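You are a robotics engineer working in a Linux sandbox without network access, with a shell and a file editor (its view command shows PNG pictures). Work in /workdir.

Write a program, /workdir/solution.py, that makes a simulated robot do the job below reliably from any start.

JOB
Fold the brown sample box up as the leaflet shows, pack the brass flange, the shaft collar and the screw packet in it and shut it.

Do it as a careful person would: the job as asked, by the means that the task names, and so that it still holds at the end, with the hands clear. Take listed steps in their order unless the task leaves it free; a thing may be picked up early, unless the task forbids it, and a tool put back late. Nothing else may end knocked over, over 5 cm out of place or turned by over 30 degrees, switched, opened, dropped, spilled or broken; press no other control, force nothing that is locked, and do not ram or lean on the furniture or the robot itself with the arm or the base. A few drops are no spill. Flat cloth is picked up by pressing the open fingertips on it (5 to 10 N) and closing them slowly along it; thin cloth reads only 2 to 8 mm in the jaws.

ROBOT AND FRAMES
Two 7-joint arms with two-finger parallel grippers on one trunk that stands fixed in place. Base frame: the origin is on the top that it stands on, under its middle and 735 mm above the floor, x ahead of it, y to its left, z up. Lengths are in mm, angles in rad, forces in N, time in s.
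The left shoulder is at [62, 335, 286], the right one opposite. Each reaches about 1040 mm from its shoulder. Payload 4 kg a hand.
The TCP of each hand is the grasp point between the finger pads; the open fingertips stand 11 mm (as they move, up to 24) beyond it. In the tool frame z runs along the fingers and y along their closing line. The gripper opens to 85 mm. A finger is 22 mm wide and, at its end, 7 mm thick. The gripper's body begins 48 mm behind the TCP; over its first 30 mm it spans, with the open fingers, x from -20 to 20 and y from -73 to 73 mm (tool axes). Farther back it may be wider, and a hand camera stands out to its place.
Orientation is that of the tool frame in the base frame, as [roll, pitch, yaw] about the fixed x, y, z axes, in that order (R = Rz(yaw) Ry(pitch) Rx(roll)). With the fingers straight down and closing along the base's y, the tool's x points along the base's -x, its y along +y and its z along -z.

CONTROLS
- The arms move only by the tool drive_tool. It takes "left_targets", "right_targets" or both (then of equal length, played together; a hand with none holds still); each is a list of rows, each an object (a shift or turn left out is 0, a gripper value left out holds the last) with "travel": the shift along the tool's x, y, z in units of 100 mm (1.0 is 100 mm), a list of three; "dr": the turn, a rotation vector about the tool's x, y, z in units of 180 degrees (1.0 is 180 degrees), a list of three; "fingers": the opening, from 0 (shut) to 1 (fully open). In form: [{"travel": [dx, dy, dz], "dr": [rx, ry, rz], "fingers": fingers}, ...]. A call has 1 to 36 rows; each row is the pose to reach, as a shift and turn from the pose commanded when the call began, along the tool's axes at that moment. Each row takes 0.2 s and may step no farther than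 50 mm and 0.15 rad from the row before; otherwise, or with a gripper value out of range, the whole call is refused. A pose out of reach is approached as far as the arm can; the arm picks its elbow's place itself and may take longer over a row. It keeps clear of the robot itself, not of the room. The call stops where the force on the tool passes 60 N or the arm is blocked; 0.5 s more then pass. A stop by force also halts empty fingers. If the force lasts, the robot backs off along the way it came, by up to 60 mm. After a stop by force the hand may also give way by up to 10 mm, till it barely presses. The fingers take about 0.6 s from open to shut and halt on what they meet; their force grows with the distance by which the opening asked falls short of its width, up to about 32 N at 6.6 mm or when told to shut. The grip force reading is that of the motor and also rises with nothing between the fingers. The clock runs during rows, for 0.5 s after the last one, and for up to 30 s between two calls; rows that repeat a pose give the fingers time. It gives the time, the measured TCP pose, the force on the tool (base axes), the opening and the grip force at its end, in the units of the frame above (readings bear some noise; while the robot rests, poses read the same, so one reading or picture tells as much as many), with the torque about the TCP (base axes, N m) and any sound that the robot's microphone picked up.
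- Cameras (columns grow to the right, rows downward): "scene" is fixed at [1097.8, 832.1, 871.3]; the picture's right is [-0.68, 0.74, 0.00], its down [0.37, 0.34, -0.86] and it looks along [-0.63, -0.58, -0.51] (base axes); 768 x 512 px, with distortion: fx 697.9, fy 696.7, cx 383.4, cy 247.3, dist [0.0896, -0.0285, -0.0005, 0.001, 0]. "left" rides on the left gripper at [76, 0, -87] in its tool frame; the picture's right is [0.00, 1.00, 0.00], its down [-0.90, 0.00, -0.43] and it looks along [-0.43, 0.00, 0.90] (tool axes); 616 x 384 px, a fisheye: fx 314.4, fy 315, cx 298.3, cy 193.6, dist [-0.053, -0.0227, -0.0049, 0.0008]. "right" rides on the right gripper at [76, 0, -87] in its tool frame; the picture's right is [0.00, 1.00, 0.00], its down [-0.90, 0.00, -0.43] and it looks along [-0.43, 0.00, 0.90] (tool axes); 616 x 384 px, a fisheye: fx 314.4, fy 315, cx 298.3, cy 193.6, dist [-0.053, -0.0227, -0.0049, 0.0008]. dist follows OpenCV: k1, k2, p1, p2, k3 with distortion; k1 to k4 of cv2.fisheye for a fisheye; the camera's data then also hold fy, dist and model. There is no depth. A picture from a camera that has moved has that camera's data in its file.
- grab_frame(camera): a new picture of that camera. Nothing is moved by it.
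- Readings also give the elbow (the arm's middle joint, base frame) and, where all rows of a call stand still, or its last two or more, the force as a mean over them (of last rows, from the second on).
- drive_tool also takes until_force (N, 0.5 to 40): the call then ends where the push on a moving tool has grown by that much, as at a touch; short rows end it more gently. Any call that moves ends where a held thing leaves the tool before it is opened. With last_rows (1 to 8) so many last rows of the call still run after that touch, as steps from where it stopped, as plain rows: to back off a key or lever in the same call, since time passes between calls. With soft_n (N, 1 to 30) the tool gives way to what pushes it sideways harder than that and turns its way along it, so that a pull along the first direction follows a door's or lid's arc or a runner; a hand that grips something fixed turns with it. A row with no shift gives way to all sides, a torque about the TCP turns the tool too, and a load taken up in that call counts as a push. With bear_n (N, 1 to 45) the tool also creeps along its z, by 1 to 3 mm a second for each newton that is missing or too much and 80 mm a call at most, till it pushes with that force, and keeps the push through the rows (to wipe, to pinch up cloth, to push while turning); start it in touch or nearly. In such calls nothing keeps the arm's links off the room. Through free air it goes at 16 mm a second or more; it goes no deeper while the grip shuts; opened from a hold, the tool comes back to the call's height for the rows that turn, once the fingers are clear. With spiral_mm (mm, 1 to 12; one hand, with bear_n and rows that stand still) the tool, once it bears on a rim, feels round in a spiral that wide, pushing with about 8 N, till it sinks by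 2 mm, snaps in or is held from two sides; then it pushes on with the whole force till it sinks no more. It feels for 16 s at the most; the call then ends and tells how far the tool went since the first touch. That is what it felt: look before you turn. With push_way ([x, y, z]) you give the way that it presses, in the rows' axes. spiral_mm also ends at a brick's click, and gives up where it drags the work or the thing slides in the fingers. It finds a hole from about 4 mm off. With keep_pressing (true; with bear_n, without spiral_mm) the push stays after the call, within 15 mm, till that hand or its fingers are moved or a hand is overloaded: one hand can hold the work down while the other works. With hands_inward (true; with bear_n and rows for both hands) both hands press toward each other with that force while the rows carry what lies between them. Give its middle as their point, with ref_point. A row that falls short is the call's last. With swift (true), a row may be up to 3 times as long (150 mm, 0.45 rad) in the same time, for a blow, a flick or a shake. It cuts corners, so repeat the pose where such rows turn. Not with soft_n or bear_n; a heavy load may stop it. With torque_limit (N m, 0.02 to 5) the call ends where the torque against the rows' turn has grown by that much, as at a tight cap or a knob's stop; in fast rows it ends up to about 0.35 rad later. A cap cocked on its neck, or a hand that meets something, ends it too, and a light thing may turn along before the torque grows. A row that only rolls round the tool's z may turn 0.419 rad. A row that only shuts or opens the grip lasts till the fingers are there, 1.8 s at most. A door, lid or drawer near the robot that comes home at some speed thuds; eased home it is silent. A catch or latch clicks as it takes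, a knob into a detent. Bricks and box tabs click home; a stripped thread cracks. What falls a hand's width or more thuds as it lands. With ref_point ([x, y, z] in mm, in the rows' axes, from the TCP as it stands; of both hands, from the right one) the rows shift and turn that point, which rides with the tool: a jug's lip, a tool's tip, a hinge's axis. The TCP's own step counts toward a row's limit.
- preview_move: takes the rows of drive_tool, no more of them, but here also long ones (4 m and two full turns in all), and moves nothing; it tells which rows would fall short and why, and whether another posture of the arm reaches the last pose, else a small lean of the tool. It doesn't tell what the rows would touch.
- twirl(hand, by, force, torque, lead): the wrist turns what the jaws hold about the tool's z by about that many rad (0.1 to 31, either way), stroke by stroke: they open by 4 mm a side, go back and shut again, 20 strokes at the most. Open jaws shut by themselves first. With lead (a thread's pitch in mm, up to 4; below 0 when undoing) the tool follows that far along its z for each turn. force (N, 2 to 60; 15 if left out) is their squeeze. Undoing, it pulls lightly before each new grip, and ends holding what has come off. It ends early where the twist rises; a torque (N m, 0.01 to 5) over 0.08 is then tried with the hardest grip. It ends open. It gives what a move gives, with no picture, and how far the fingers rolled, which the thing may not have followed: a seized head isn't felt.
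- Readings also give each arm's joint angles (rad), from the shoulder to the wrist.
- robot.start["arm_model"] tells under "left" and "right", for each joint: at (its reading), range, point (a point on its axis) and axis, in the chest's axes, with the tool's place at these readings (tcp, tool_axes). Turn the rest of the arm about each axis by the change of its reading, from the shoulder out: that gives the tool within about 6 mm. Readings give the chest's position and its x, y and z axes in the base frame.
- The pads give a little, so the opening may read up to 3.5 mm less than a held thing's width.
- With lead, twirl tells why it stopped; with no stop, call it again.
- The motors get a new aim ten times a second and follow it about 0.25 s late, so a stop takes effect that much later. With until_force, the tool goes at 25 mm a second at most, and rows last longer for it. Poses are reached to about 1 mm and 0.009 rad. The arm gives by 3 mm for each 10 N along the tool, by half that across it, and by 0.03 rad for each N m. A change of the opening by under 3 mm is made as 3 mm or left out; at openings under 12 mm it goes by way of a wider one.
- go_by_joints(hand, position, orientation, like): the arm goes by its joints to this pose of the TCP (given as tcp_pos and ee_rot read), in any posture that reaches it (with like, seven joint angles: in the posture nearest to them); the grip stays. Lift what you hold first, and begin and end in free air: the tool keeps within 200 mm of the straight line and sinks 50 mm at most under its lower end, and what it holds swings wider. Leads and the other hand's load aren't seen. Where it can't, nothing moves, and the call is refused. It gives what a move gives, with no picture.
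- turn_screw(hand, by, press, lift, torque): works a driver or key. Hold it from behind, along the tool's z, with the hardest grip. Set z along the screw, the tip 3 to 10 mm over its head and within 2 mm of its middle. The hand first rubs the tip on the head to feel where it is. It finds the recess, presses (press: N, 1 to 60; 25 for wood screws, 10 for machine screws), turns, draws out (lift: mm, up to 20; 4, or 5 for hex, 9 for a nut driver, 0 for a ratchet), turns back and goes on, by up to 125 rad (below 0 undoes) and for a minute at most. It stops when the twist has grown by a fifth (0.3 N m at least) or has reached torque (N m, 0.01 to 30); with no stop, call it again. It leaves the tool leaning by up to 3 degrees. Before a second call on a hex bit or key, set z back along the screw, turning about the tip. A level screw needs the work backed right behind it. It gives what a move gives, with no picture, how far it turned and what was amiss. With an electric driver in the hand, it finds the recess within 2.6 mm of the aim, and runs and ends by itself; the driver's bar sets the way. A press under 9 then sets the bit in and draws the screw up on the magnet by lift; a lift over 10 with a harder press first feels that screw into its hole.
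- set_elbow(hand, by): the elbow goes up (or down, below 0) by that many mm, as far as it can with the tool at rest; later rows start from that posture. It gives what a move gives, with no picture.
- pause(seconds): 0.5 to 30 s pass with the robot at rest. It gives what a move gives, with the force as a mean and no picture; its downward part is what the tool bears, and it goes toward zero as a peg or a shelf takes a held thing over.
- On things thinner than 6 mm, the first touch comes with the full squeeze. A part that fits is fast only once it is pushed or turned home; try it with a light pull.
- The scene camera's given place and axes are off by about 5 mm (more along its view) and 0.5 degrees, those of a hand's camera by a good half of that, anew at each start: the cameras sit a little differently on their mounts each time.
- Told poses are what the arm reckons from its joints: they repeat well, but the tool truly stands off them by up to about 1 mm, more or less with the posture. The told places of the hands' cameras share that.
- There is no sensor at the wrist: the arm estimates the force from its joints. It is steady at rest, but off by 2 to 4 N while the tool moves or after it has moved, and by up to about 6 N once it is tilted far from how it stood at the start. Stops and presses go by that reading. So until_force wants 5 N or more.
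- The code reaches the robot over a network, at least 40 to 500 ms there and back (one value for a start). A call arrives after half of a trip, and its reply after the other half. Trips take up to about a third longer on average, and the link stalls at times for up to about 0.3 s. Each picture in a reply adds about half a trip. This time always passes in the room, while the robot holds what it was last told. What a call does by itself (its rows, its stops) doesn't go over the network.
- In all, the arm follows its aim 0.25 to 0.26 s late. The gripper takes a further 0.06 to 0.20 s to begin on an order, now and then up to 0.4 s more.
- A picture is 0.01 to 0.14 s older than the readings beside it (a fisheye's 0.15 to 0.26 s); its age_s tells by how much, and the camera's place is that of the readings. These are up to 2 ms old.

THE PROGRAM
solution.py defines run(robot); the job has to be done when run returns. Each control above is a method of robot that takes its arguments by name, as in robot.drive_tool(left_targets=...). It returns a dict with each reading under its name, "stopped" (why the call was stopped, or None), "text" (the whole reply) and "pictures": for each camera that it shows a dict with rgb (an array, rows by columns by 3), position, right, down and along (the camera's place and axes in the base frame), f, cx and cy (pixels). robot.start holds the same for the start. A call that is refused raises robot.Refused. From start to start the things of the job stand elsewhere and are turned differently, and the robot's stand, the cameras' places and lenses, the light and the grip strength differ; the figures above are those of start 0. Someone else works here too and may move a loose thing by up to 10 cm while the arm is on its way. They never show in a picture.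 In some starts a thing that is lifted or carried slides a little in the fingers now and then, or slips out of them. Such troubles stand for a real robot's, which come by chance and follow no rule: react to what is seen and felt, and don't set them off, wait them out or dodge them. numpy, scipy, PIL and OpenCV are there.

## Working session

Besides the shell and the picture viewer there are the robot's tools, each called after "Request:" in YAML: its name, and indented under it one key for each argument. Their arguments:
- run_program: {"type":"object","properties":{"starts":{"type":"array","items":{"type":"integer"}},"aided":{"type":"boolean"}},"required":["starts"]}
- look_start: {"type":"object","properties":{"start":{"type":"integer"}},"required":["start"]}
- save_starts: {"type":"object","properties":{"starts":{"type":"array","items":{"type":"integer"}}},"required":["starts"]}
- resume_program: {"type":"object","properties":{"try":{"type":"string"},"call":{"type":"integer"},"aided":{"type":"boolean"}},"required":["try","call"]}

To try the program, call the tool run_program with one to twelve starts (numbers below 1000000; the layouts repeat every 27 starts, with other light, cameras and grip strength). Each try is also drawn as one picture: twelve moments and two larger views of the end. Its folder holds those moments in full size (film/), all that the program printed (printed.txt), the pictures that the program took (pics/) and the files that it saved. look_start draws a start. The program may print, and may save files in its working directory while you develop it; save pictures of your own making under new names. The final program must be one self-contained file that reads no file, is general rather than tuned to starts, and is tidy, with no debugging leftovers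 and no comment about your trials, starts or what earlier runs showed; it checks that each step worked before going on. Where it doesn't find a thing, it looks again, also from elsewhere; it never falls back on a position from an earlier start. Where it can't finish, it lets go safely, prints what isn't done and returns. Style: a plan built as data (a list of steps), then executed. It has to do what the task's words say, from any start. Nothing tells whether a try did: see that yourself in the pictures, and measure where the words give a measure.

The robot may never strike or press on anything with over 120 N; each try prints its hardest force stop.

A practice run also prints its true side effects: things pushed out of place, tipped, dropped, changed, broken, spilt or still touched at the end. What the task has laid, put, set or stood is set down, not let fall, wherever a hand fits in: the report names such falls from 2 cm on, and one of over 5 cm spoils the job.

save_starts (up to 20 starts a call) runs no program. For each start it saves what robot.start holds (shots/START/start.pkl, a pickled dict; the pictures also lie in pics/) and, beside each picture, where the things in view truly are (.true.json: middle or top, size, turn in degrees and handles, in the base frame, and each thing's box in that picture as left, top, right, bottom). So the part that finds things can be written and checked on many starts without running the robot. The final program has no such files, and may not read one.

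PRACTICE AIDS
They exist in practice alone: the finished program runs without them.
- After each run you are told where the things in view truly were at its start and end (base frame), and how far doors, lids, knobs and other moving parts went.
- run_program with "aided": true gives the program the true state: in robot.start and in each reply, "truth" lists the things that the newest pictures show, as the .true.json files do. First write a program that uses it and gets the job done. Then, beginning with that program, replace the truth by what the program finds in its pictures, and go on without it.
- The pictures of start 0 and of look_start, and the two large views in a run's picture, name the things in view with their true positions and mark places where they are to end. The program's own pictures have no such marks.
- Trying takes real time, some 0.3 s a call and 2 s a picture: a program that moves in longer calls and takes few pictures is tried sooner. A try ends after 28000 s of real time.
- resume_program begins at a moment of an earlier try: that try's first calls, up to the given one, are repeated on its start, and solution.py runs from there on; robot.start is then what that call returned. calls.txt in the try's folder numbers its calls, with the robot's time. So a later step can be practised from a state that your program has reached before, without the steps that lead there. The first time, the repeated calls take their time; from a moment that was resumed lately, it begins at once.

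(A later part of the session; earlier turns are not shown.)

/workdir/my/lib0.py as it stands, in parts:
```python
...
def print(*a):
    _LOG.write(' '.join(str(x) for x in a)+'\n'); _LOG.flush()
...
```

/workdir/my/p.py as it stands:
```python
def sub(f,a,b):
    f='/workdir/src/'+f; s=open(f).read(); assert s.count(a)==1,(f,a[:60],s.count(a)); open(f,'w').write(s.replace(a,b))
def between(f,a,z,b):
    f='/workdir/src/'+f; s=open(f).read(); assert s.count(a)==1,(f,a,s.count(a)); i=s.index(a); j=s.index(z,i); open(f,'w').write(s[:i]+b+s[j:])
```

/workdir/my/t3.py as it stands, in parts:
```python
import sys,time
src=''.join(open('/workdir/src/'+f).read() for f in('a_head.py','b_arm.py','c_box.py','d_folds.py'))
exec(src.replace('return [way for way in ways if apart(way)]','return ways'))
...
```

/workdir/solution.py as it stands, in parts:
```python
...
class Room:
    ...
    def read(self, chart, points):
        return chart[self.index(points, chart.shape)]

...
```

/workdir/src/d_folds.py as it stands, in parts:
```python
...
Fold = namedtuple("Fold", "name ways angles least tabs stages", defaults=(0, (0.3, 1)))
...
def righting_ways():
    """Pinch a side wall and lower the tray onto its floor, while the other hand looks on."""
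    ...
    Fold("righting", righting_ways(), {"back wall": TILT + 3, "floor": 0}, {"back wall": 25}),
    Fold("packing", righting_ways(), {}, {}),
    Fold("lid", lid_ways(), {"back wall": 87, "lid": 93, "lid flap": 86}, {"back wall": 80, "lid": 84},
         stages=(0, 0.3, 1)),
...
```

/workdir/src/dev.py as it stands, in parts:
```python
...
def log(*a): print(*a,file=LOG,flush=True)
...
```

```bash
cd /workdir && cat > my/chk.py <<'E'
import sys,glob,cv2,numpy as np,os
runs=sorted(glob.glob(f'/workdir/runs/{sys.argv[1]}_start*'))
def brown(i):
    h=cv2.cvtColor(i,cv2.COLOR_BGR2HSV); return ((h[...,0]>8)&(h[...,0]<22)&(h[...,1]>90)).sum()
def strip(d):
    P=sorted(glob.glob(d+'/pics/*.png'),key=lambda p:int(os.path.basename(p).split('_')[0]))
    L=[cv2.imread(p) for p in P[-2:]]
    ims=[cv2.imread(P[i]) for i in (-6,-5)]+L
    ims=[cv2.resize(i[:,40:-40],None,fx=.7,fy=.7,interpolation=cv2.INTER_AREA) for i in ims]
    cv2.putText(ims[0],d.split('start')[1],(5,22),0,.8,(0,255,255),2)
    return np.hstack(ims)
for k in range(0,len(runs),4):
    cv2.imwrite(f'/workdir/my/chk{k//4}.png',np.vstack([strip(d) for d in runs[k:k+4]]))
E
python my/chk.py 112; cat > my/sum2.sh <<'E'
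for d in /workdir/runs/$1_*; do echo "=== $(basename $d)"; sed -n '/^fold the back wall/,$p' $d/log.txt | grep -v -E "JOINTS|mine sync|true|elbows|  find|  way|fmax 0|  grip|transfer" | sed -e "s/[{}',]//g; s/: /=/g; s/  */ /g; s/real=[0-9]*//; s/[rl]s=.*iw=[0-9]* //; s/[rl]s=.*lbe=[0-9]* //; s/err //; s/array//" | awk '/ loc /{ if ($0 ~ /moved ([5-9]|[1-2][0-9]|[5-9][0-9])\./) print; next} / there /{next} /^(fold|set|bring|pack|shut|take)/{next} {printf "%s;", $0}'; echo; done
E
sh my/sum2.sh 112; grep -B12 -A12 "STOP" runs/112_start201/log.txt | grep -v "mine sync" | cut -c1-150 | head -40
```

```text
=== 112_start195
 slide 234 right -76 n=8 -> [ 280. -100. 10.]; mine f=34 bw=0 fmax 40; mine f=34 bw=0 rlw=94 fmax 40; mine f=35 bw=0 rlw=94 llw=91 fmax 38; slide 302 right -76 n=8 -> [240. 40. 60.]; mine f=36 bw=0 rlw=96 llw=92 lf=70 fmax 39; mine f=0 bw=43 rlw=95 llw=93 lf=71 fmax 8; mine f=0 bw=90 rlw=94 llw=93 lf=86 l=93 fmax 30;
=== 112_start198
 slide 273 right -76 n=11 -> [100. 120. -80.]; mine f=34 bw=0 fmax 38; mine f=35 bw=0 rlw=84 fmax 38; TROUBLE 331 the right lid wing stands at 85 degrees only; mine f=34 bw=0 rlw=87 fmax 3; mine f=36 bw=0 rlw=87 llw=89 fmax 39; mine f=35 bw=0 rlw=92 llw=90 lf=71 fmax 40; slide 375 right -76 n=6 -> [180. 20. -90.]; mine f=-1 bw=39 rlw=91 llw=91 lf=72 fmax 5; slide 474 right -76 n=3 -> [160. 60. -80.]; SHORT 497 right hand out of reach approached as far as the arm can=row 23 (row 23=the arm would meet the robots body; short by 3.0 mm and 0.07 rad); mine f=0 bw=87 rlw=90 llw=92 lf=86 l=93 fmax 32;
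=== 112_start199
 slide 265 right 76 n=10 -> [100. 120. -80.]; mine f=35 bw=0 fmax 38; mine f=35 bw=0 rlw=89 fmax 39; mine f=35 bw=0 rlw=90 llw=94 fmax 40; mine f=35 bw=0 rlw=94 llw=91 lf=76 fmax 41; slide 358 right -76 n=6 -> [180. 20. -90.]; mine f=0 bw=42 rlw=93 llw=93 lf=75 fmax 13; slide 464 right -76 n=3 -> [180. 60. -80.]; mine f=0 bw=86 rlw=93 llw=92 lf=86 l=93 fmax 33;
=== 112_start201
 mine f=35 bw=0 fmax 41; mine f=34 bw=0 rlw=93 fmax 38; mine f=35 bw=0 rlw=94 llw=92 fmax 39; slide 350 right -76 n=8 -> [240. -40. 120.]; mine f=37 bw=0 rlw=95 llw=90 lf=77 fmax 38; mine f=0 bw=42 rlw=93 llw=92 lf=77 fmax 11; STOP 463 drive_tool stopped in row 4 (right hand)=the force on the tool changed by as much as was asked; the ; mine f=0 bw=88 rlw=92 llw=93 lf=86 l=93 fmax 30;
=== 112_start202
 slide 241 right -76 n=9 -> [280. 100. 170.]; mine f=34 bw=0 fmax 39; mine f=35 bw=0 rlw=91 fmax 39; mine f=34 bw=0 rlw=90 llw=92 fmax 41; slide 321 right -76 n=8 -> [240. -40. 120.]; mine f=35 bw=0 rlw=92 llw=91 lf=75 fmax 38; mine f=0 bw=40 rlw=92 llw=92 lf=75 fmax 7; mine f=0 bw=86 rlw=91 llw=92 lf=86 l=93 fmax 30;
=== 112_start204
 slide 284 right 76 n=13 -> [300. 180. 160.]; mine f=34 bw=0 fmax 42; mine f=34 bw=0 rlw=91 fmax 40; mine f=35 bw=0 rlw=92 llw=89 fmax 40; slide 355 right -76 n=11 -> [240. 40. 60.]; mine f=36 bw=0 rlw=92 llw=90 lf=76 fmax 39; mine f=-1 bw=41 rlw=91 llw=91 lf=76 fmax 9; mine f=-1 bw=86 rlw=91 llw=90 lf=86 l=93 fmax 29;
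=== 112_start205
 slide 302 left -76 n=10 -> [ 100. -120. -100.]; mine f=35 bw=0 fmax 39; mine f=36 bw=0 rlw=90 fmax 41; mine f=36 bw=0 rlw=90 llw=107 fmax 38; mine f=37 bw=0 rlw=93 llw=106 lf=61 fmax 40; slide 393 right -76 n=6 -> [180. -20. -90.]; mine f=0 bw=43 rlw=93 llw=105 lf=65 fmax 12; slide 497 right -76 n=3 -> [ 180. -60. -100.]; mine f=0 bw=86 rlw=93 llw=102 lf=86 l=92 fmax 31;
=== 112_start207
 mine f=34 bw=0 fmax 38; mine f=35 bw=0 rlw=91 fmax 39; mine f=36 bw=0 rlw=90 llw=92 fmax 40; slide 358 right -76 n=8 -> [240. -40. 120.]; mine f=36 bw=0 rlw=90 llw=93 lf=72 fmax 38; mine f=0 bw=42 rlw=93 llw=93 lf=72 fmax 9; mine f=0 bw=87 rlw=92 llw=94 lf=86 l=93 fmax 29;
check the cameras [call 20 t=56 real=52]
  cal [  56.1 -185.6  -87.9] err   401/42/0.22 114/14/0.77 227/20/0.30 0/0/100.00 110/14/0.60 14/3/6.17 67/10/0.98 1235/172/0.25 [1.82, -0.27, -0.77, 
choose where to fold [call 35 t=102 real=91]
fold the right side [call 35 t=102 real=228]
  transfer 35 flange right lean 10 w 28 [192. -14. 345.] -> [ 430. -260.  150.]
  find 37 v10 flange [190. -10.   0.] err  
  grip 40 right 29.7 37.9 [186.9  -9.4  10.6] [0.6, -1.1, 1.4]
   STOP 42 drive_tool stopped in row 19 (right hand): the held thing left the tool; the commanded pose is now th
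  true {} 
  mine {} fmax 2
  TROUBLE 42 the right hand was stopped: stopped in row 19 (right hand): the held thing left the tool; 
  loc 49 v12 [  55.8 -185.7  -87.9] err  moved 0.3  400/34/0.15
  find 51 v13 flange [ 357.2 -231.8    0. ] err  
fold the right side [call 51 t=163 real=277]
  transfer 51 flange right lean 10 w 28 [ 357.2 -231.8   60. ] -> [ 430. -260.  150.]
  find 53 v14 flange [ 357.2 -229.8    0. ] err  
  grip 56 right 29.9 37.7 [ 355.1 -232.8   10.1] [0.5, -0.6, -0.3]
--
  transfer 424 collar left lean 0 w 40 [370.3 360.4  75. ] -> [211.8 -11.4 300.2]
  find 428 v106 collar [372.3 360.4   0. ] err  
  grip 431 left 39.6 37.7 [372.1 361.8   6.3] [-0.1, -2.4, 1.7]
  there 438 v108 [(69, 0), (115, 1)]  [array([264.8, 114.4,  17.9])]
  there 441 v110 [(65, 4), (87, 1)]  [array([211.8, -11.4,  55.7])]
  find 447 v111 collar [209.8  -9.4   0. ] err  
  loc 449 v113 [247.5 -39.7 120. ] err  moved 0.7  163/9/0.45
pack the screw packet [call 449 t=1047 real=1278]
  transfer 449 packet right lean 30 w 36 [  20.8 -464.1  186.7] -> [ 310. -220.  330.]
  find 453 v114 packet [  24.1 -459.7   12.5] err  
  grip 456 right 35.2 37.7 [  22.7 -453.5   11.6] [3.4, 0.3, -0.3]
   STOP 463 drive_tool stopped in row 4 (right hand): the force on the tool changed by as much as was asked; the 
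  find 467 v115 packet [ 310.1 -220.5  149. ] err  
  transfer 467 packet right lean 0 w 55 [ 310.1 -220.5  149. ] -> [268.3 -27.7 210. ]
  find 469 v116 packet [ 310.7 -215.7  149. ] err  
  grip 472 right 53.9 37.6 [ 310.9 -215.7    6.2] [1.5, 0.5, -0.3]
  there 479 v118 [(83, 0), (42, 1)]  [array([ 296.4, -153.3,   16.7])]
  there 482 v120 [(61, 0), (57, 0)]  [array([268.3, -27.7,  53.4])]
  find 488 v121 packet [264.8 -29.2  31. ] err  
  loc 490 v123 [247.3 -40.8 120.1] err  moved 1.1  131/12/0.51
shut the lid [call 490 t=1128 real=1375]
  way 490 1 left margin 12
```

View /workdir/my/chk0.png

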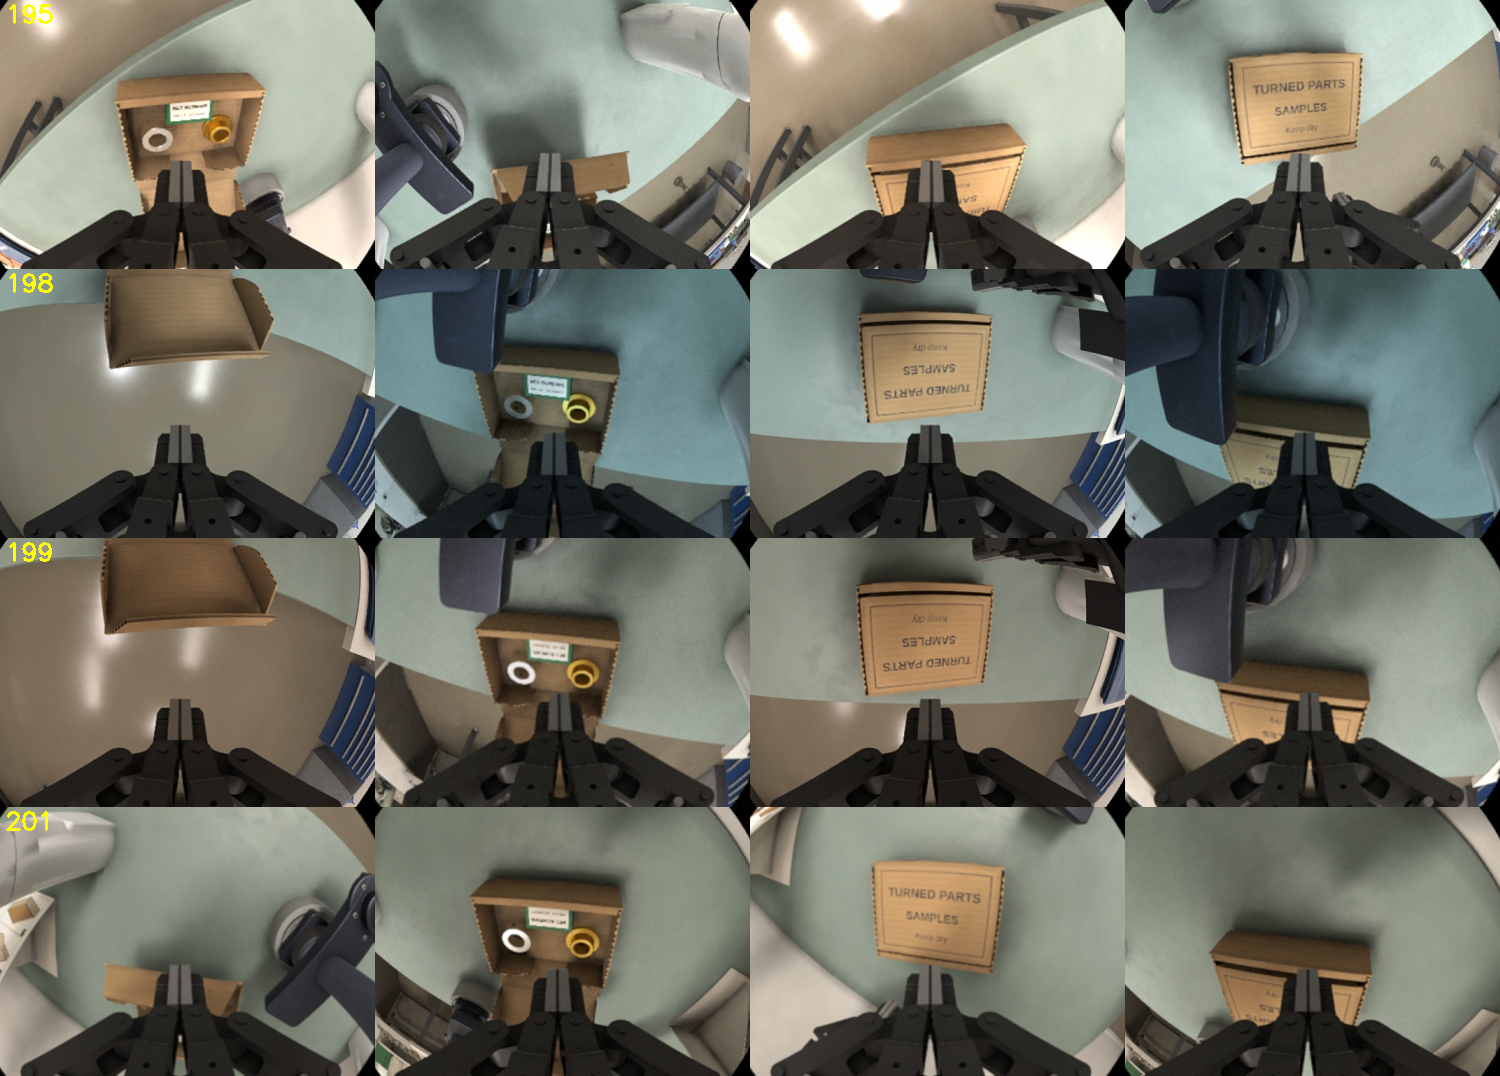

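View /workdir/my/chk1.png

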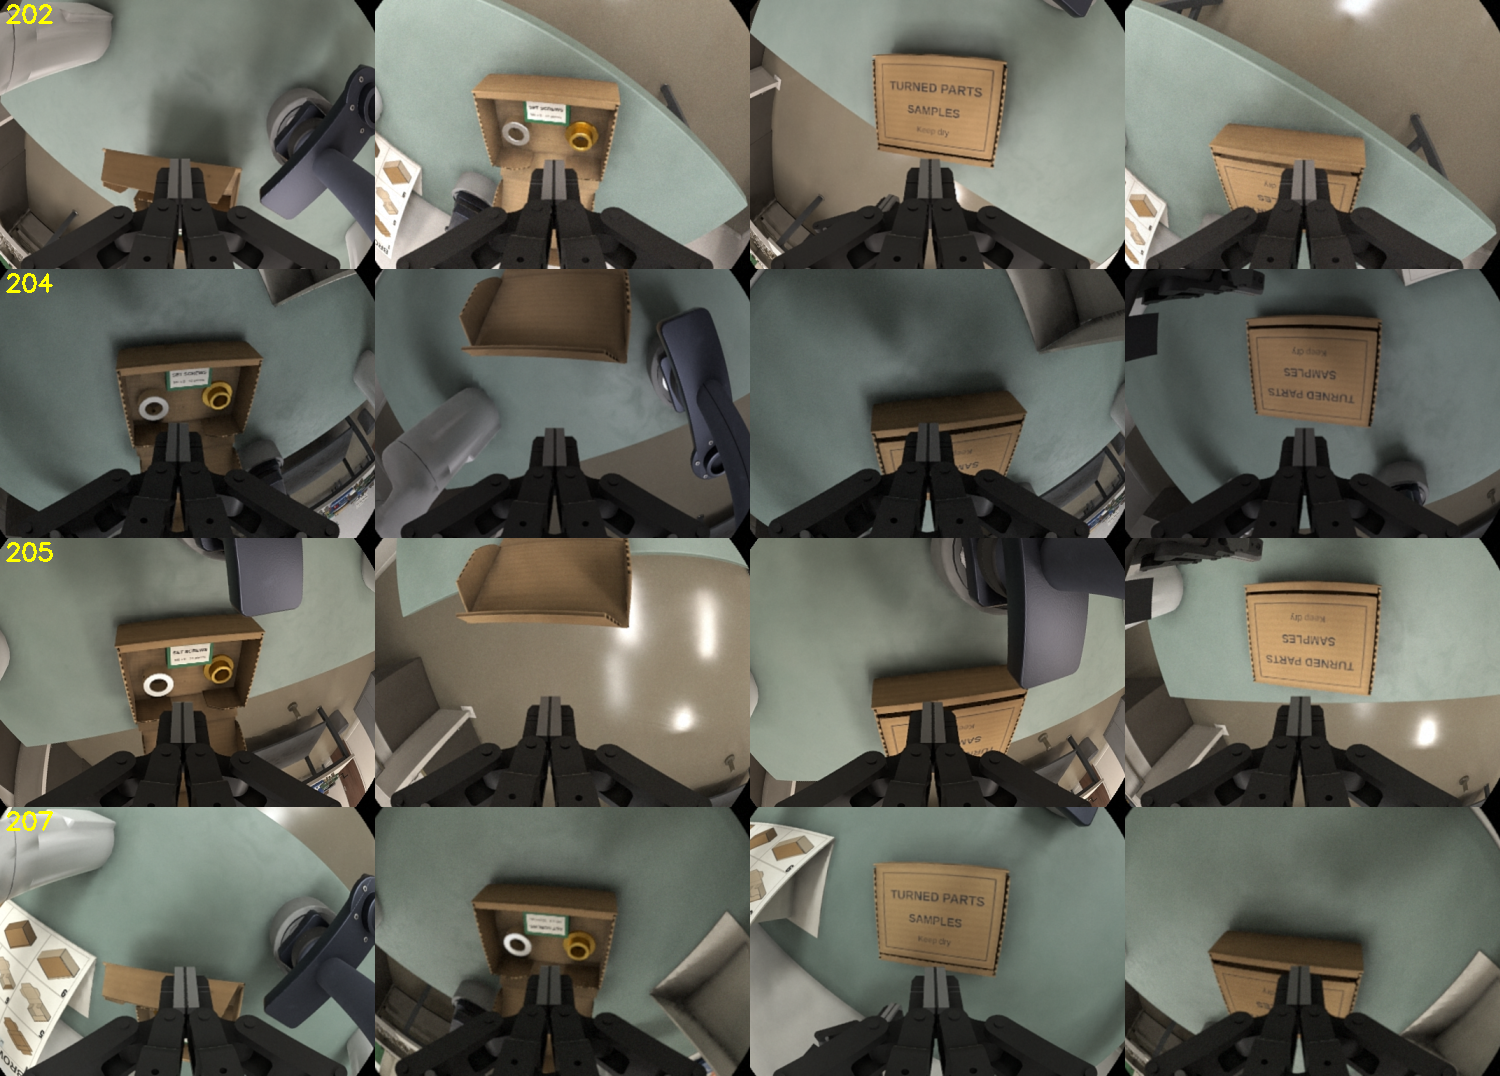

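```bash
cd /workdir && python - <<'E'
import sys; sys.path.insert(0,'my')
from p import *
sub('d_folds.py','''    Fold("packing", righting_ways(), {}, {}),
''','''    Fold("packing", righting_ways(), {}, {}),  # bends nothing, but needs a place as the others do
''')
E
sh my/mk.sh; awk 'length>115 {print FILENAME": "FNR": "length}' solution.py; wc solution.py; python -m pyflakes solution.py 2>&1 | head; python - <<'E'
import ast,re
s=open('/workdir/solution.py').read(); t=ast.parse(s)
names=[n.name for n in ast.walk(t) if isinstance(n,(ast.FunctionDef,ast.ClassDef))]+[x.id for n in t.body if isinstance(n,ast.Assign) for tt in n.targets for x in ast.walk(tt) if isinstance(x,ast.Name)]
print([n for n in names if len(re.findall(r'\b'+n+r'\b',s))<2])
for f in ast.walk(t):
    if isinstance(f,ast.FunctionDef):
        used={x.id for x in ast.walk(f) if isinstance(x,ast.Name) and isinstance(x.ctx,ast.Load)}
        un=[a.arg for a in f.args.args if a.arg not in used]+[x.id for x in ast.walk(f) if isinstance(x,ast.Name) and isinstance(x.ctx,ast.Store) and x.id not in used and x.id!='_']
        if un: print(f.name,un)
E
grep -n -i -E "trial|earlier|start [0-9]|debug|todo|open\(|pickle|truth" solution.py; cp -r src my/src_112
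```

```text
 1983 12149 99471 solution.py
python3.13: No module named pyflakes
['run', 'REACH', 'ROOM', 'EDGE']
```

View /workdir/my/leaf1.png

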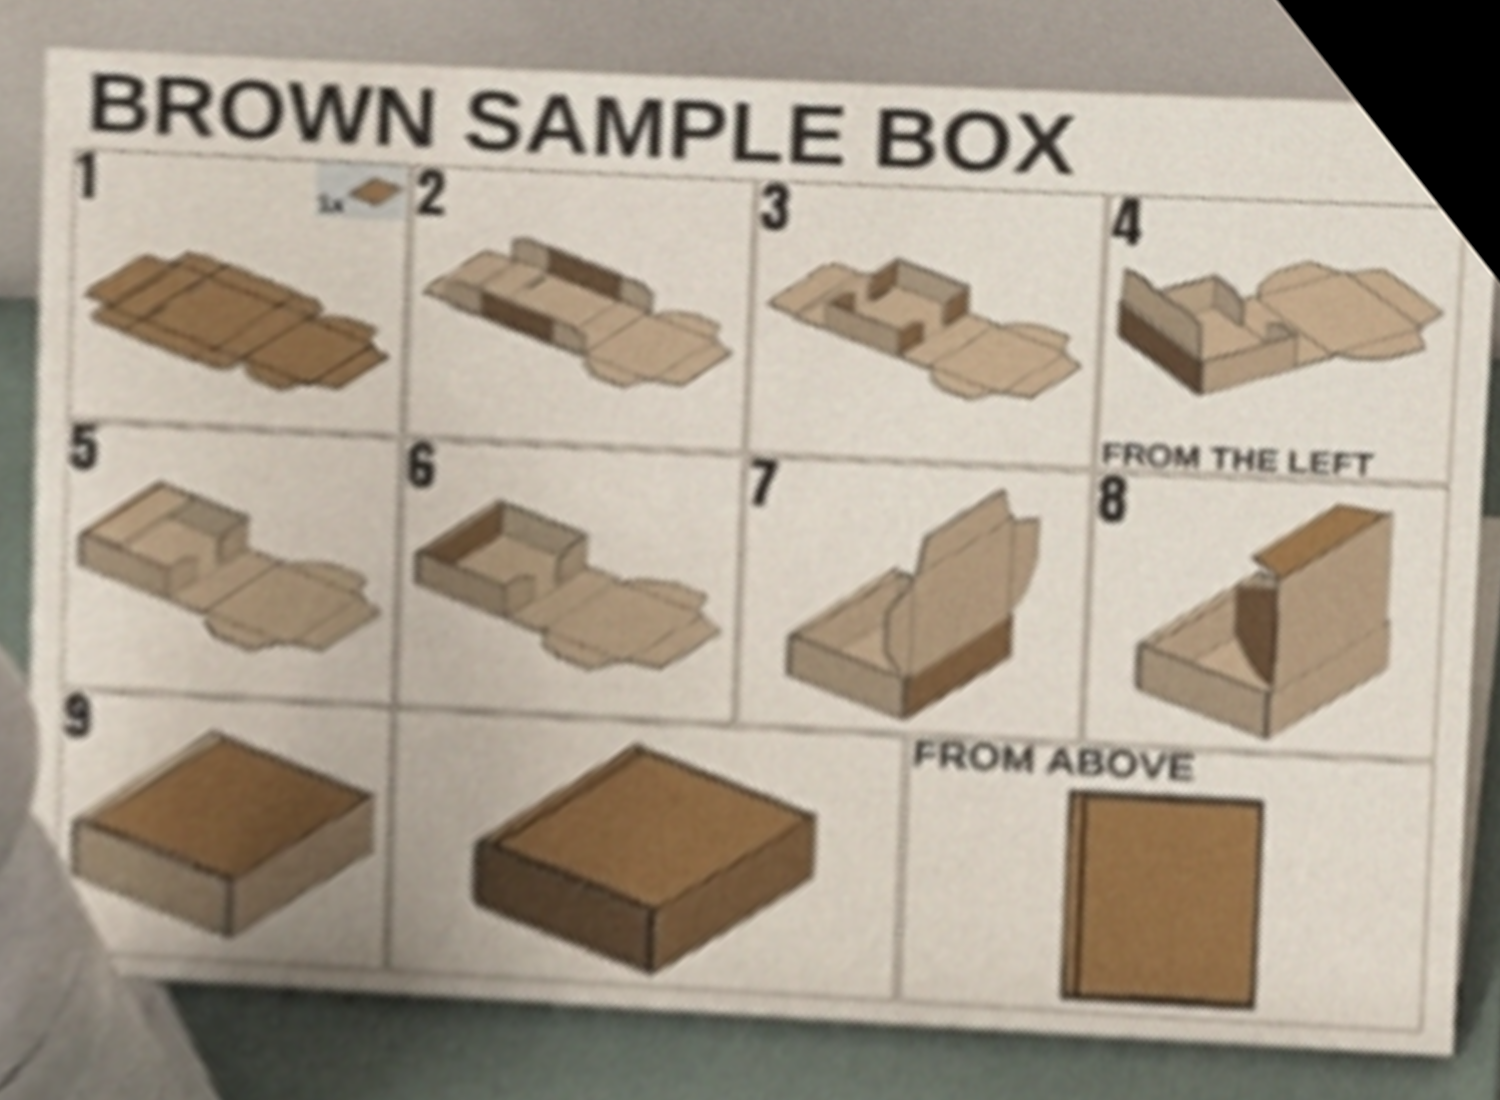

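```bash
cd /workdir && wc solution.py && md5sum solution.py && python -c "import ast;ast.parse(open('solution.py').read())" && grep -n "dev\|open(" solution.py | head; cat my/chk.py
```

```text
 1983 12149 99471 solution.py
8eeb51b68f01587f2d6b3fdd2bf6aed7  solution.py
import sys,glob,cv2,numpy as np,os
runs=sorted(glob.glob(f'/workdir/runs/{sys.argv[1]}_start*'))
def brown(i):
    h=cv2.cvtColor(i,cv2.COLOR_BGR2HSV); return ((h[...,0]>8)&(h[...,0]<22)&(h[...,1]>90)).sum()
def strip(d):
    P=sorted(glob.glob(d+'/pics/*.png'),key=lambda p:int(os.path.basename(p).split('_')[0]))
    L=[cv2.imread(p) for p in P[-2:]]
    ims=[cv2.imread(P[i]) for i in (-6,-5)]+L
    ims=[cv2.resize(i[:,40:-40],None,fx=.7,fy=.7,interpolation=cv2.INTER_AREA) for i in ims]
    cv2.putText(ims[0],d.split('start')[1],(5,22),0,.8,(0,255,255),2)
    return np.hstack(ims)
for k in range(0,len(runs),4):
    cv2.imwrite(f'/workdir/my/chk{k//4}.png',np.vstack([strip(d) for d in runs[k:k+4]]))
```

Request:
run_program:
  starts: [190,192,194,197,200,203]

```text
start 190: the program ran to its end; ended at 992 s after 494 calls; force stops 0; side effects: none; picture: runs/113_start190/film.png
truly, at the start (base frame, mm): brown sample box middle [155.0, 136.0, 2.0], turned 83.0 degrees; brass flange middle [124.0, -198.0, 9.0], turned 179.0 degrees; brown sample box inside top [153.0, 136.0, 3.0], turned 83.0 degrees; shaft collar middle [256.0, -75.0, 9.0], turned 169.0 degrees; screw packet middle [233.0, 341.0, 9.0], turned -77.0 degrees; brown sample box left front ear middle [228.0, 26.0, 2.0], turned to -0.0 degrees (shut 90.0, open 0.0); brown sample box inner wall middle [289.0, 118.0, 2.0], turned to 0.0 degrees (shut 90.0, open 0.0); brown sample box wall top middle [264.0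, 121.0, 2.0], turned to -0.0 degrees (shut 90.0, open 0.0); brown sample box front wall middle [238.0, 125.0, 2.0], turned to -0.0 degrees (shut 90.0, open 0.0); brown sample box left side middle [142.0, 37.0, 2.0], turned to -0.0 degrees (shut 90.0, open 0.0); brown sample box right front ear middle [254.0, 222.0, 2.0], turned to -0.0 degrees (shut 90.0, open 0.0); brown sample box right side middle [168.0, 234.0, 2.0], turned to -0.0 degrees (shut 90.0, open 0.0); brown sample box left back ear middle [59.0, 48.0, 2.0], turned to 0.0 degrees (shut 90.0, open 0.0); brown sample box back wall middle [71.0, 147.0, 2.0], turned to -0.0 degrees (shut 90.0, open 0.0)
truly, at the end (base frame, mm): brown sample box inside top [238.0, -41.0, 3.0], turned 118.0 degrees
truly, parts that move: brown sample box left front ear turns from 90 (shut) to 0 (open) degrees: -0 at the start, -50.1 to 157.5 on the way, 89.6 at the end; brown sample box inner wall turns from 90 (shut) to 0 (open) degrees: 0 at the start, 0 to 130.1 on the way, 86.8 at the end; brown sample box wall top turns from 90 (shut) to 0 (open) degrees: -0 at the start, -1.8 to 95.9 on the way, 92.3 at the end; brown sample box front wall turns from 90 (shut) to 0 (open) degrees: -0 at the start, -0 to 90.8 on the way, 89.4 at the end; brown sample box left side turns from 90 (shut) to 0 (open) degrees: -0 at the start, -0 to 152 on the way, 90.3 at the end; brown sample box right front ear turns from 90 (shut) to 0 (open) degrees: -0 at the start, -61.8 to 165.8 on the way, 89.6 at the end; brown sample box right side turns from 90 (shut) to 0 (open) degrees: -0 at the start, -0 to 155.4 on the way, 91 at the end; brown sample box left back ear turns from 90 (shut) to 0 (open) degrees: 0 at the start, -50 to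 167.4 on the way, 89.4 at the end
The box is folded, packed and shut.

start 192: the program ran to its end; ended at 1012 s after 492 calls; force stops 0; side effects: none; picture: runs/113_start192/film.png
truly, at the start (base frame, mm): brown sample box middle [227.0, 26.0, 2.0], turned 111.0 degrees; brass flange middle [173.0, -150.0, 9.0], turned -31.0 degrees; brown sample box inside top [225.0, 25.0, 3.0], turned 111.0 degrees; shaft collar middle [159.0, -221.0, 9.0], turned -161.0 degrees; screw packet middle [236.0, 214.0, 9.0], turned -5.0 degrees; brown sample box inner wall middle [354.0, 74.0, 2.0], turned to -0.0 degrees (shut 90.0, open 0.0); brown sample box wall top middle [330.0, 65.0, 2.0], turned to -0.0 degrees (shut 90.0, open 0.0); brown sample box right front ear middle [273.0, 149.0, 2.0], turned to -0.0 degrees (shut 90.0, open 0.0); brown sample box front wall middle [306.0, 56.0, 2.0], turned to -0.0 degrees (shut 90.0, open 0.0); brown sample box left front ear middle [343.0, -36.0, 2.0], turned to -0.0 degrees (shut 90.0, open 0.0); brown sample box right side middle [192.0, 119.0, 2.0], turned to -0.0 degrees (shut 90.0, open 0.0); brown sample box left side middle [262.0, -67.0, 2.0], turned to -0.0 degrees (shut 90.0, open 0.0); brown sample box right back ear middle [114.0, 89.0, 2.0], turned to 0.0 degrees (shut 90.0, open 0.0); brown sample box back wall middle [148.0, -4.0, 2.0], turned to -0.0 degrees (shut 90.0, open 0.0); brown sample box left back ear middle [184.0, -96.0, 2.0], turned to 0.0 degrees (shut 90.0, open 0.0)
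truly, at the end (base frame, mm): brown sample box inside top [245.0, -37.0, 3.0], turned 119.0 degrees; folded blue t-shirt middle [168.0, 814.0, 29.0], turned 91.0 degrees
truly, parts that move: brown sample box inner wall turns from 90 (shut) to 0 (open) degrees: -0 at the start, -3.5 to 109.4 on the way, 86.3 at the end; brown sample box wall top turns from 90 (shut) to 0 (open) degrees: -0 at the start, -0 to 97.7 on the way, 92.8 at the end; brown sample box right front ear turns from 90 (shut) to 0 (open) degrees: -0 at the start, -44.4 to 166.1 on the way, 89.6 at the end; brown sample box front wall turns from 90 (shut) to 0 (open) degrees: -0 at the start, -0 to 90.6 on the way, 89.4 at the end; brown sample box left front ear turns from 90 (shut) to 0 (open) degrees: -0 at the start, -58.1 to 166 on the way, 89.6 at the end; brown sample box right side turns from 90 (shut) to 0 (open) degrees: -0 at the start, -0 to 150.4 on the way, 90 at the end; brown sample box left side turns from 90 (shut) to 0 (open) degrees: -0 at the start, -0 to 154.3 on the way, 90.9 at the end; brown sample box right back ear turns from 90 (shut) to 0 (open) degrees: 0 at the start, -44.3 to 164.5 on the way, 89.4 at the end
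The box is folded, packed and shut.

start 194: the program ran to its end; ended at 1158 s after 513 calls; force stops 0; side effects: none; picture: runs/113_start194/film.png
truly, at the start (base frame, mm): brown sample box middle [138.0, -71.0, 2.0], turned 105.0 degrees; brass flange middle [256.0, -202.0, 9.0], turned -86.0 degrees; brown sample box inside top [137.0, -72.0, 3.0], turned 105.0 degrees; shaft collar middle [173.0, -244.0, 9.0], turned 64.0 degrees; screw packet middle [225.0, 199.0, 9.0], turned -160.0 degrees; brown sample box inner wall middle [269.0, -36.0, 2.0], turned to 0.0 degrees (shut 90.0, open 0.0)
truly, at the end (base frame, mm): brown sample box middle [249.0, -34.0, 2.0], turned 120.0 degrees; brown sample box inside top [247.0, -35.0, 3.0], turned 120.0 degrees
truly, parts that move: brown sample box inner wall turns from 90 (shut) to 0 (open) degrees: 0 at the start, -1 to 137.2 on the way, 87.1 at the end; brown sample box right front ear turns from 90 (shut) to 0 (open) degrees: -0 at the start, -46.8 to 169.8 on the way, 89.6 at the end; brown sample box wall top turns from 90 (shut) to 0 (open) degrees: -0 at the start, -0 to 95.8 on the way, 92 at the end; brown sample box front wall turns from 90 (shut) to 0 (open) degrees: -0 at the start, -0.1 to 90.7 on the way, 89.4 at the end; brown sample box right side turns from 90 (shut) to 0 (open) degrees: -0 at the start, -0 to 151 on the way, 90.9 at the end; brown sample box left front ear turns from 90 (shut) to 0 (open) degrees: -0 at the start, -52.4 to 166.3 on the way, 89.6 at the end; brown sample box left side turns from 90 (shut) to 0 (open) degrees: -0 at the start, -0 to 152.6 on the way, 91 at the end; brown sample box left back ear turns from 90 (shut) to 0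 (open) degrees: 0 at the start, -52.4 to 168 on the way, 87.4 at the end
Trying to fold the right side: the brass flange is not rightly in the fingers.
The box is folded, packed and shut.

start 197: the program ran to its end; ended at 1019 s after 470 calls; force stops 0; side effects: none; picture: runs/113_start197/film.png
truly, at the start (base frame, mm): brown sample box middle [204.0, -133.0, 2.0], turned 116.0 degrees; brass flange middle [309.0, -309.0, 9.0], turned 55.0 degrees; brown sample box inside top [203.0, -134.0, 3.0], turned 116.0 degrees; shaft collar middle [211.0, -305.0, 9.0], turned 28.0 degrees; screw packet middle [282.0, 153.0, 9.0], turned -96.0 degrees; brown sample box inner wall middle [327.0, -75.0, 2.0], turned to 0.0 degrees (shut 90.0, open 0.0); brown sample box wall top middle [304.0, -86.0, 2.0], turned to -0.0 degrees (shut 90.0, open 0.0); brown sample box front wall middle [280.0, -97.0, 2.0], turned to -0.0 degrees (shut 90.0, open 0.0); brown sample box left front ear middle [325.0, -185.0, 2.0], turned to -0.0 degrees (shut 90.0, open 0.0); brown sample box right front ear middle [240.0, -7.0, 2.0], turned to -0.0 degrees (shut 90.0, open 0.0); brown sample box left side middle [247.0, -223.0, 2.0], turned to -0.0 degrees (shut 90.0, open 0.0); brown sample box right side middle [162.0, -44.0, 2.0], turned to -0.0 degrees (shut 90.0, open 0.0); brown sample box back wall middle [128.0, -170.0, 2.0], turned to -0.0 degrees (shut 90.0, open 0.0); brown sample box left back ear middle [172.0, -259.0, 2.0], turned to 0.0 degrees (shut 90.0, open 0.0); brown sample box right back ear middle [86.0, -80.0, 2.0], turned to 0.0 degrees (shut 90.0, open 0.0); brown sample box lid middle [57.0, -204.0, 2.0], turned to -0.0 degrees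 (shut 90.0, open 0.0)
truly, at the end (base frame, mm): brown sample box middle [248.0, -37.0, 2.0], turned 119.0 degrees; brown sample box inside top [247.0, -38.0, 3.0], turned 119.0 degrees; folded blue t-shirt middle [218.0, 714.0, 29.0], turned 91.0 degrees
truly, parts that move: brown sample box inner wall turns from 90 (shut) to 0 (open) degrees: 0 at the start, -0.4 to 127.4 on the way, 86.7 at the end; brown sample box wall top turns from 90 (shut) to 0 (open) degrees: -0 at the start, -0 to 95.8 on the way, 92.4 at the end; brown sample box front wall turns from 90 (shut) to 0 (open) degrees: -0 at the start, -0 to 90.7 on the way, 89.4 at the end; brown sample box left front ear turns from 90 (shut) to 0 (open) degrees: -0 at the start, -63.9 to 165.1 on the way, 89.6 at the end; brown sample box right front ear turns from 90 (shut) to 0 (open) degrees: -0 at the start, -29.9 to 165.6 on the way, 89.6 at the end; brown sample box left side turns from 90 (shut) to 0 (open) degrees: -0 at the start, -0 to 156.1 on the way, 91.1 at the end; brown sample box right side turns from 90 (shut) to 0 (open) degrees: -0 at the start, -0 to 147 on the way, 89.8 at the end; brown sample box back wall turns from 90 (shut) to 0 (open) degrees: -0 at the start, -1.3 to 91.3 on the way, 88.1 at the end
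The box is folded, packed and shut.

start 200: the program ran to its end; ended at 1131 s after 550 calls; force stops 0; side effects: none; picture: runs/113_start200/film.png
truly, at the start (base frame, mm): brown sample box middle [156.0, 25.0, 2.0], turned 55.0 degrees; brass flange middle [90.0, -173.0, 9.0], turned -165.0 degrees; brown sample box inside top [155.0, 26.0, 3.0], turned 55.0 degrees; shaft collar middle [191.0, -219.0, 9.0], turned 92.0 degrees; screw packet middle [161.0, 295.0, 9.0], turned -165.0 degrees; brown sample box inner wall middle [267.0, -54.0, 2.0], turned to -0.0 degrees (shut 90.0, open 0.0); brown sample box right front ear middle [284.0, 55.0, 2.0], turned to -0.0 degrees (shut 90.0, open 0.0); brown sample box wall top middle [246.0, -39.0, 2.0], turned to -0.0 degrees (shut 90.0, open 0.0); brown sample box front wall middle [225.0, -24.0, 2.0], turned to -0.0 degrees (shut 90.0, open 0.0); brown sample box right side middle [214.0, 106.0, 2.0], turned to -0.0 degrees (shut 90.0, open 0.0); brown sample box left front ear middle [170.0, -106.0, 2.0], turned to -0.0 degrees (shut 90.0, open 0.0); brown sample box right back ear middle [145.0, 154.0, 2.0], turned to 0.0 degrees (shut 90.0, open 0.0); brown sample box left side middle [99.0, -56.0, 2.0], turned to -0.0 degrees (shut 90.0, open 0.0)
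truly, at the end (base frame, mm): brown sample box middle [178.0, 61.0, 2.0], turned -81.0 degrees; brown sample box inside top [180.0, 62.0, 3.0], turned -81.0 degrees
truly, parts that move: brown sample box inner wall turns from 90 (shut) to 0 (open) degrees: -0 at the start, -0.3 to 128.9 on the way, 86.5 at the end; brown sample box right front ear turns from 90 (shut) to 0 (open) degrees: -0 at the start, -65.8 to 166.1 on the way, 89.6 at the end; brown sample box wall top turns from 90 (shut) to 0 (open) degrees: -0 at the start, -0 to 95.8 on the way, 92.6 at the end; brown sample box front wall turns from 90 (shut) to 0 (open) degrees: -0 at the start, -0.1 to 90.7 on the way, 89.4 at the end; brown sample box right side turns from 90 (shut) to 0 (open) degrees: -0 at the start, -0 to 156.7 on the way, 91 at the end; brown sample box left front ear turns from 90 (shut) to 0 (open) degrees: -0 at the start, -55.9 to 167.3 on the way, 89.6 at the end; brown sample box right back ear turns from 90 (shut) to 0 (open) degrees: 0 at the start, -65.8 to 165.6 on the way, 89.4 at the end; brown sample box left side turns from 90 (shut) to 0 (open) degrees: -0 at the start, -0 to 153.6 on the way, 90.2 at the end
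Trying to fold the right side: the left hand was stopped: stopped in row 5 (left hand): the held thing left the tool; the commanded pose is now the measured one.
Trying to pack the brass flange: the left hand was stopped: stopped in row 5 (left hand): the held thing left the tool; the commanded pose is now the measured one.
Trying to pack the shaft collar: the right hand was stopped: stopped in row 5 (right hand): the held thing left the tool; the commanded pose is now the measured one.
The box is folded, packed and shut.

start 203: the program ran to its end; ended at 1398 s after 648 calls; force stops 1, the hardest at 60 N; side effects: none; picture: runs/113_start203/film.png
truly, at the start (base frame, mm): brown sample box middle [211.0, 14.0, 2.0], turned 83.0 degrees; brass flange middle [303.0, -251.0, 9.0], turned 180.0 degrees; brown sample box inside top [209.0, 14.0, 3.0], turned 83.0 degrees; shaft collar middle [155.0, -135.0, 9.0], turned -57.0 degrees; screw packet middle [175.0, 335.0, 9.0], turned 123.0 degrees; brown sample box right front ear middle [308.0, 102.0, 2.0], turned to -0.0 degrees (shut 90.0, open 0.0); brown sample box inner wall middle [345.0, -2.0, 2.0], turned to -0.0 degrees (shut 90.0, open 0.0); brown sample box wall top middle [320.0, 1.0, 2.0], turned to -0.0 degrees (shut 90.0, open 0.0); brown sample box front wall middle [294.0, 4.0, 2.0], turned to -0.0 degrees (shut 90.0, open 0.0); brown sample box right side middle [222.0, 113.0, 2.0], turned to -0.0 degrees (shut 90.0, open 0.0); brown sample box left front ear middle [285.0, -94.0, 2.0], turned to -0.0 degrees (shut 90.0, open 0.0); brown sample box right back ear middle [139.0, 122.0, 2.0], turned to 0.0 degrees (shut 90.0, open 0.0); brown sample box left side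 middle [199.0, -84.0, 2.0], turned to -0.0 degrees (shut 90.0, open 0.0); brown sample box back wall middle [127.0, 24.0, 2.0], turned to -0.0 degrees (shut 90.0, open 0.0)
truly, at the end (base frame, mm): brown sample box middle [248.0, -37.0, 2.0], turned 119.0 degrees; brown sample box inside top [247.0, -37.0, 3.0], turned 119.0 degrees
truly, parts that move: brown sample box right front ear turns from 90 (shut) to 0 (open) degrees: -0 at the start, -58.5 to 167.7 on the way, 89.6 at the end; brown sample box inner wall turns from 90 (shut) to 0 (open) degrees: -0 at the start, -0 to 137 on the way, 86.9 at the end; brown sample box wall top turns from 90 (shut) to 0 (open) degrees: -0 at the start, -1 to 95.8 on the way, 92.2 at the end; brown sample box front wall turns from 90 (shut) to 0 (open) degrees: -0 at the start, -0 to 91.1 on the way, 89.4 at the end; brown sample box right side turns from 90 (shut) to 0 (open) degrees: -0 at the start, -0 to 154.4 on the way, 90 at the end; brown sample box left front ear turns from 90 (shut) to 0 (open) degrees: -0 at the start, -55.1 to 166.7 on the way, 89.6 at the end; brown sample box right back ear turns from 90 (shut) to 0 (open) degrees: 0 at the start, -58.4 to 166.1 on the way, 89.4 at the end; brown sample box left side turns from 90 (shut) to 0 (open) degrees: -0 at the start, -0 to 153.4 on the way, 90.1 at the end
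Trying to fold the inner wall: the left hand was stopped: stopped in row 3 (right hand): the force on the tool passed its limit at 60 N (the readings are from after the stop); the commanded pose is now the measured one.
Trying to fold the inner wall: the tabs have not clicked home.
Trying to fold the inner wall: the tabs have not clicked home.
The box is folded, packed and shut.
```

```bash
cd /workdir && python my/chk.py 113 && ls my/chk*.png && ls runs/113_start203 && cat runs/113_start203/printed.txt | head -30
```

```text
my/chk0.png
my/chk1.png
my/chk2.png
calls.txt
film
film.png
pics
printed.txt
solution.py
Trying to fold the inner wall: the left hand was stopped: stopped in row 3 (right hand): the force on the tool passed its limit at 60 N (the readings are from after the stop); the commanded pose is now the measured one.
Trying to fold the inner wall: the tabs have not clicked home.
Trying to fold the inner wall: the tabs have not clicked home.
The box is folded, packed and shut.
```

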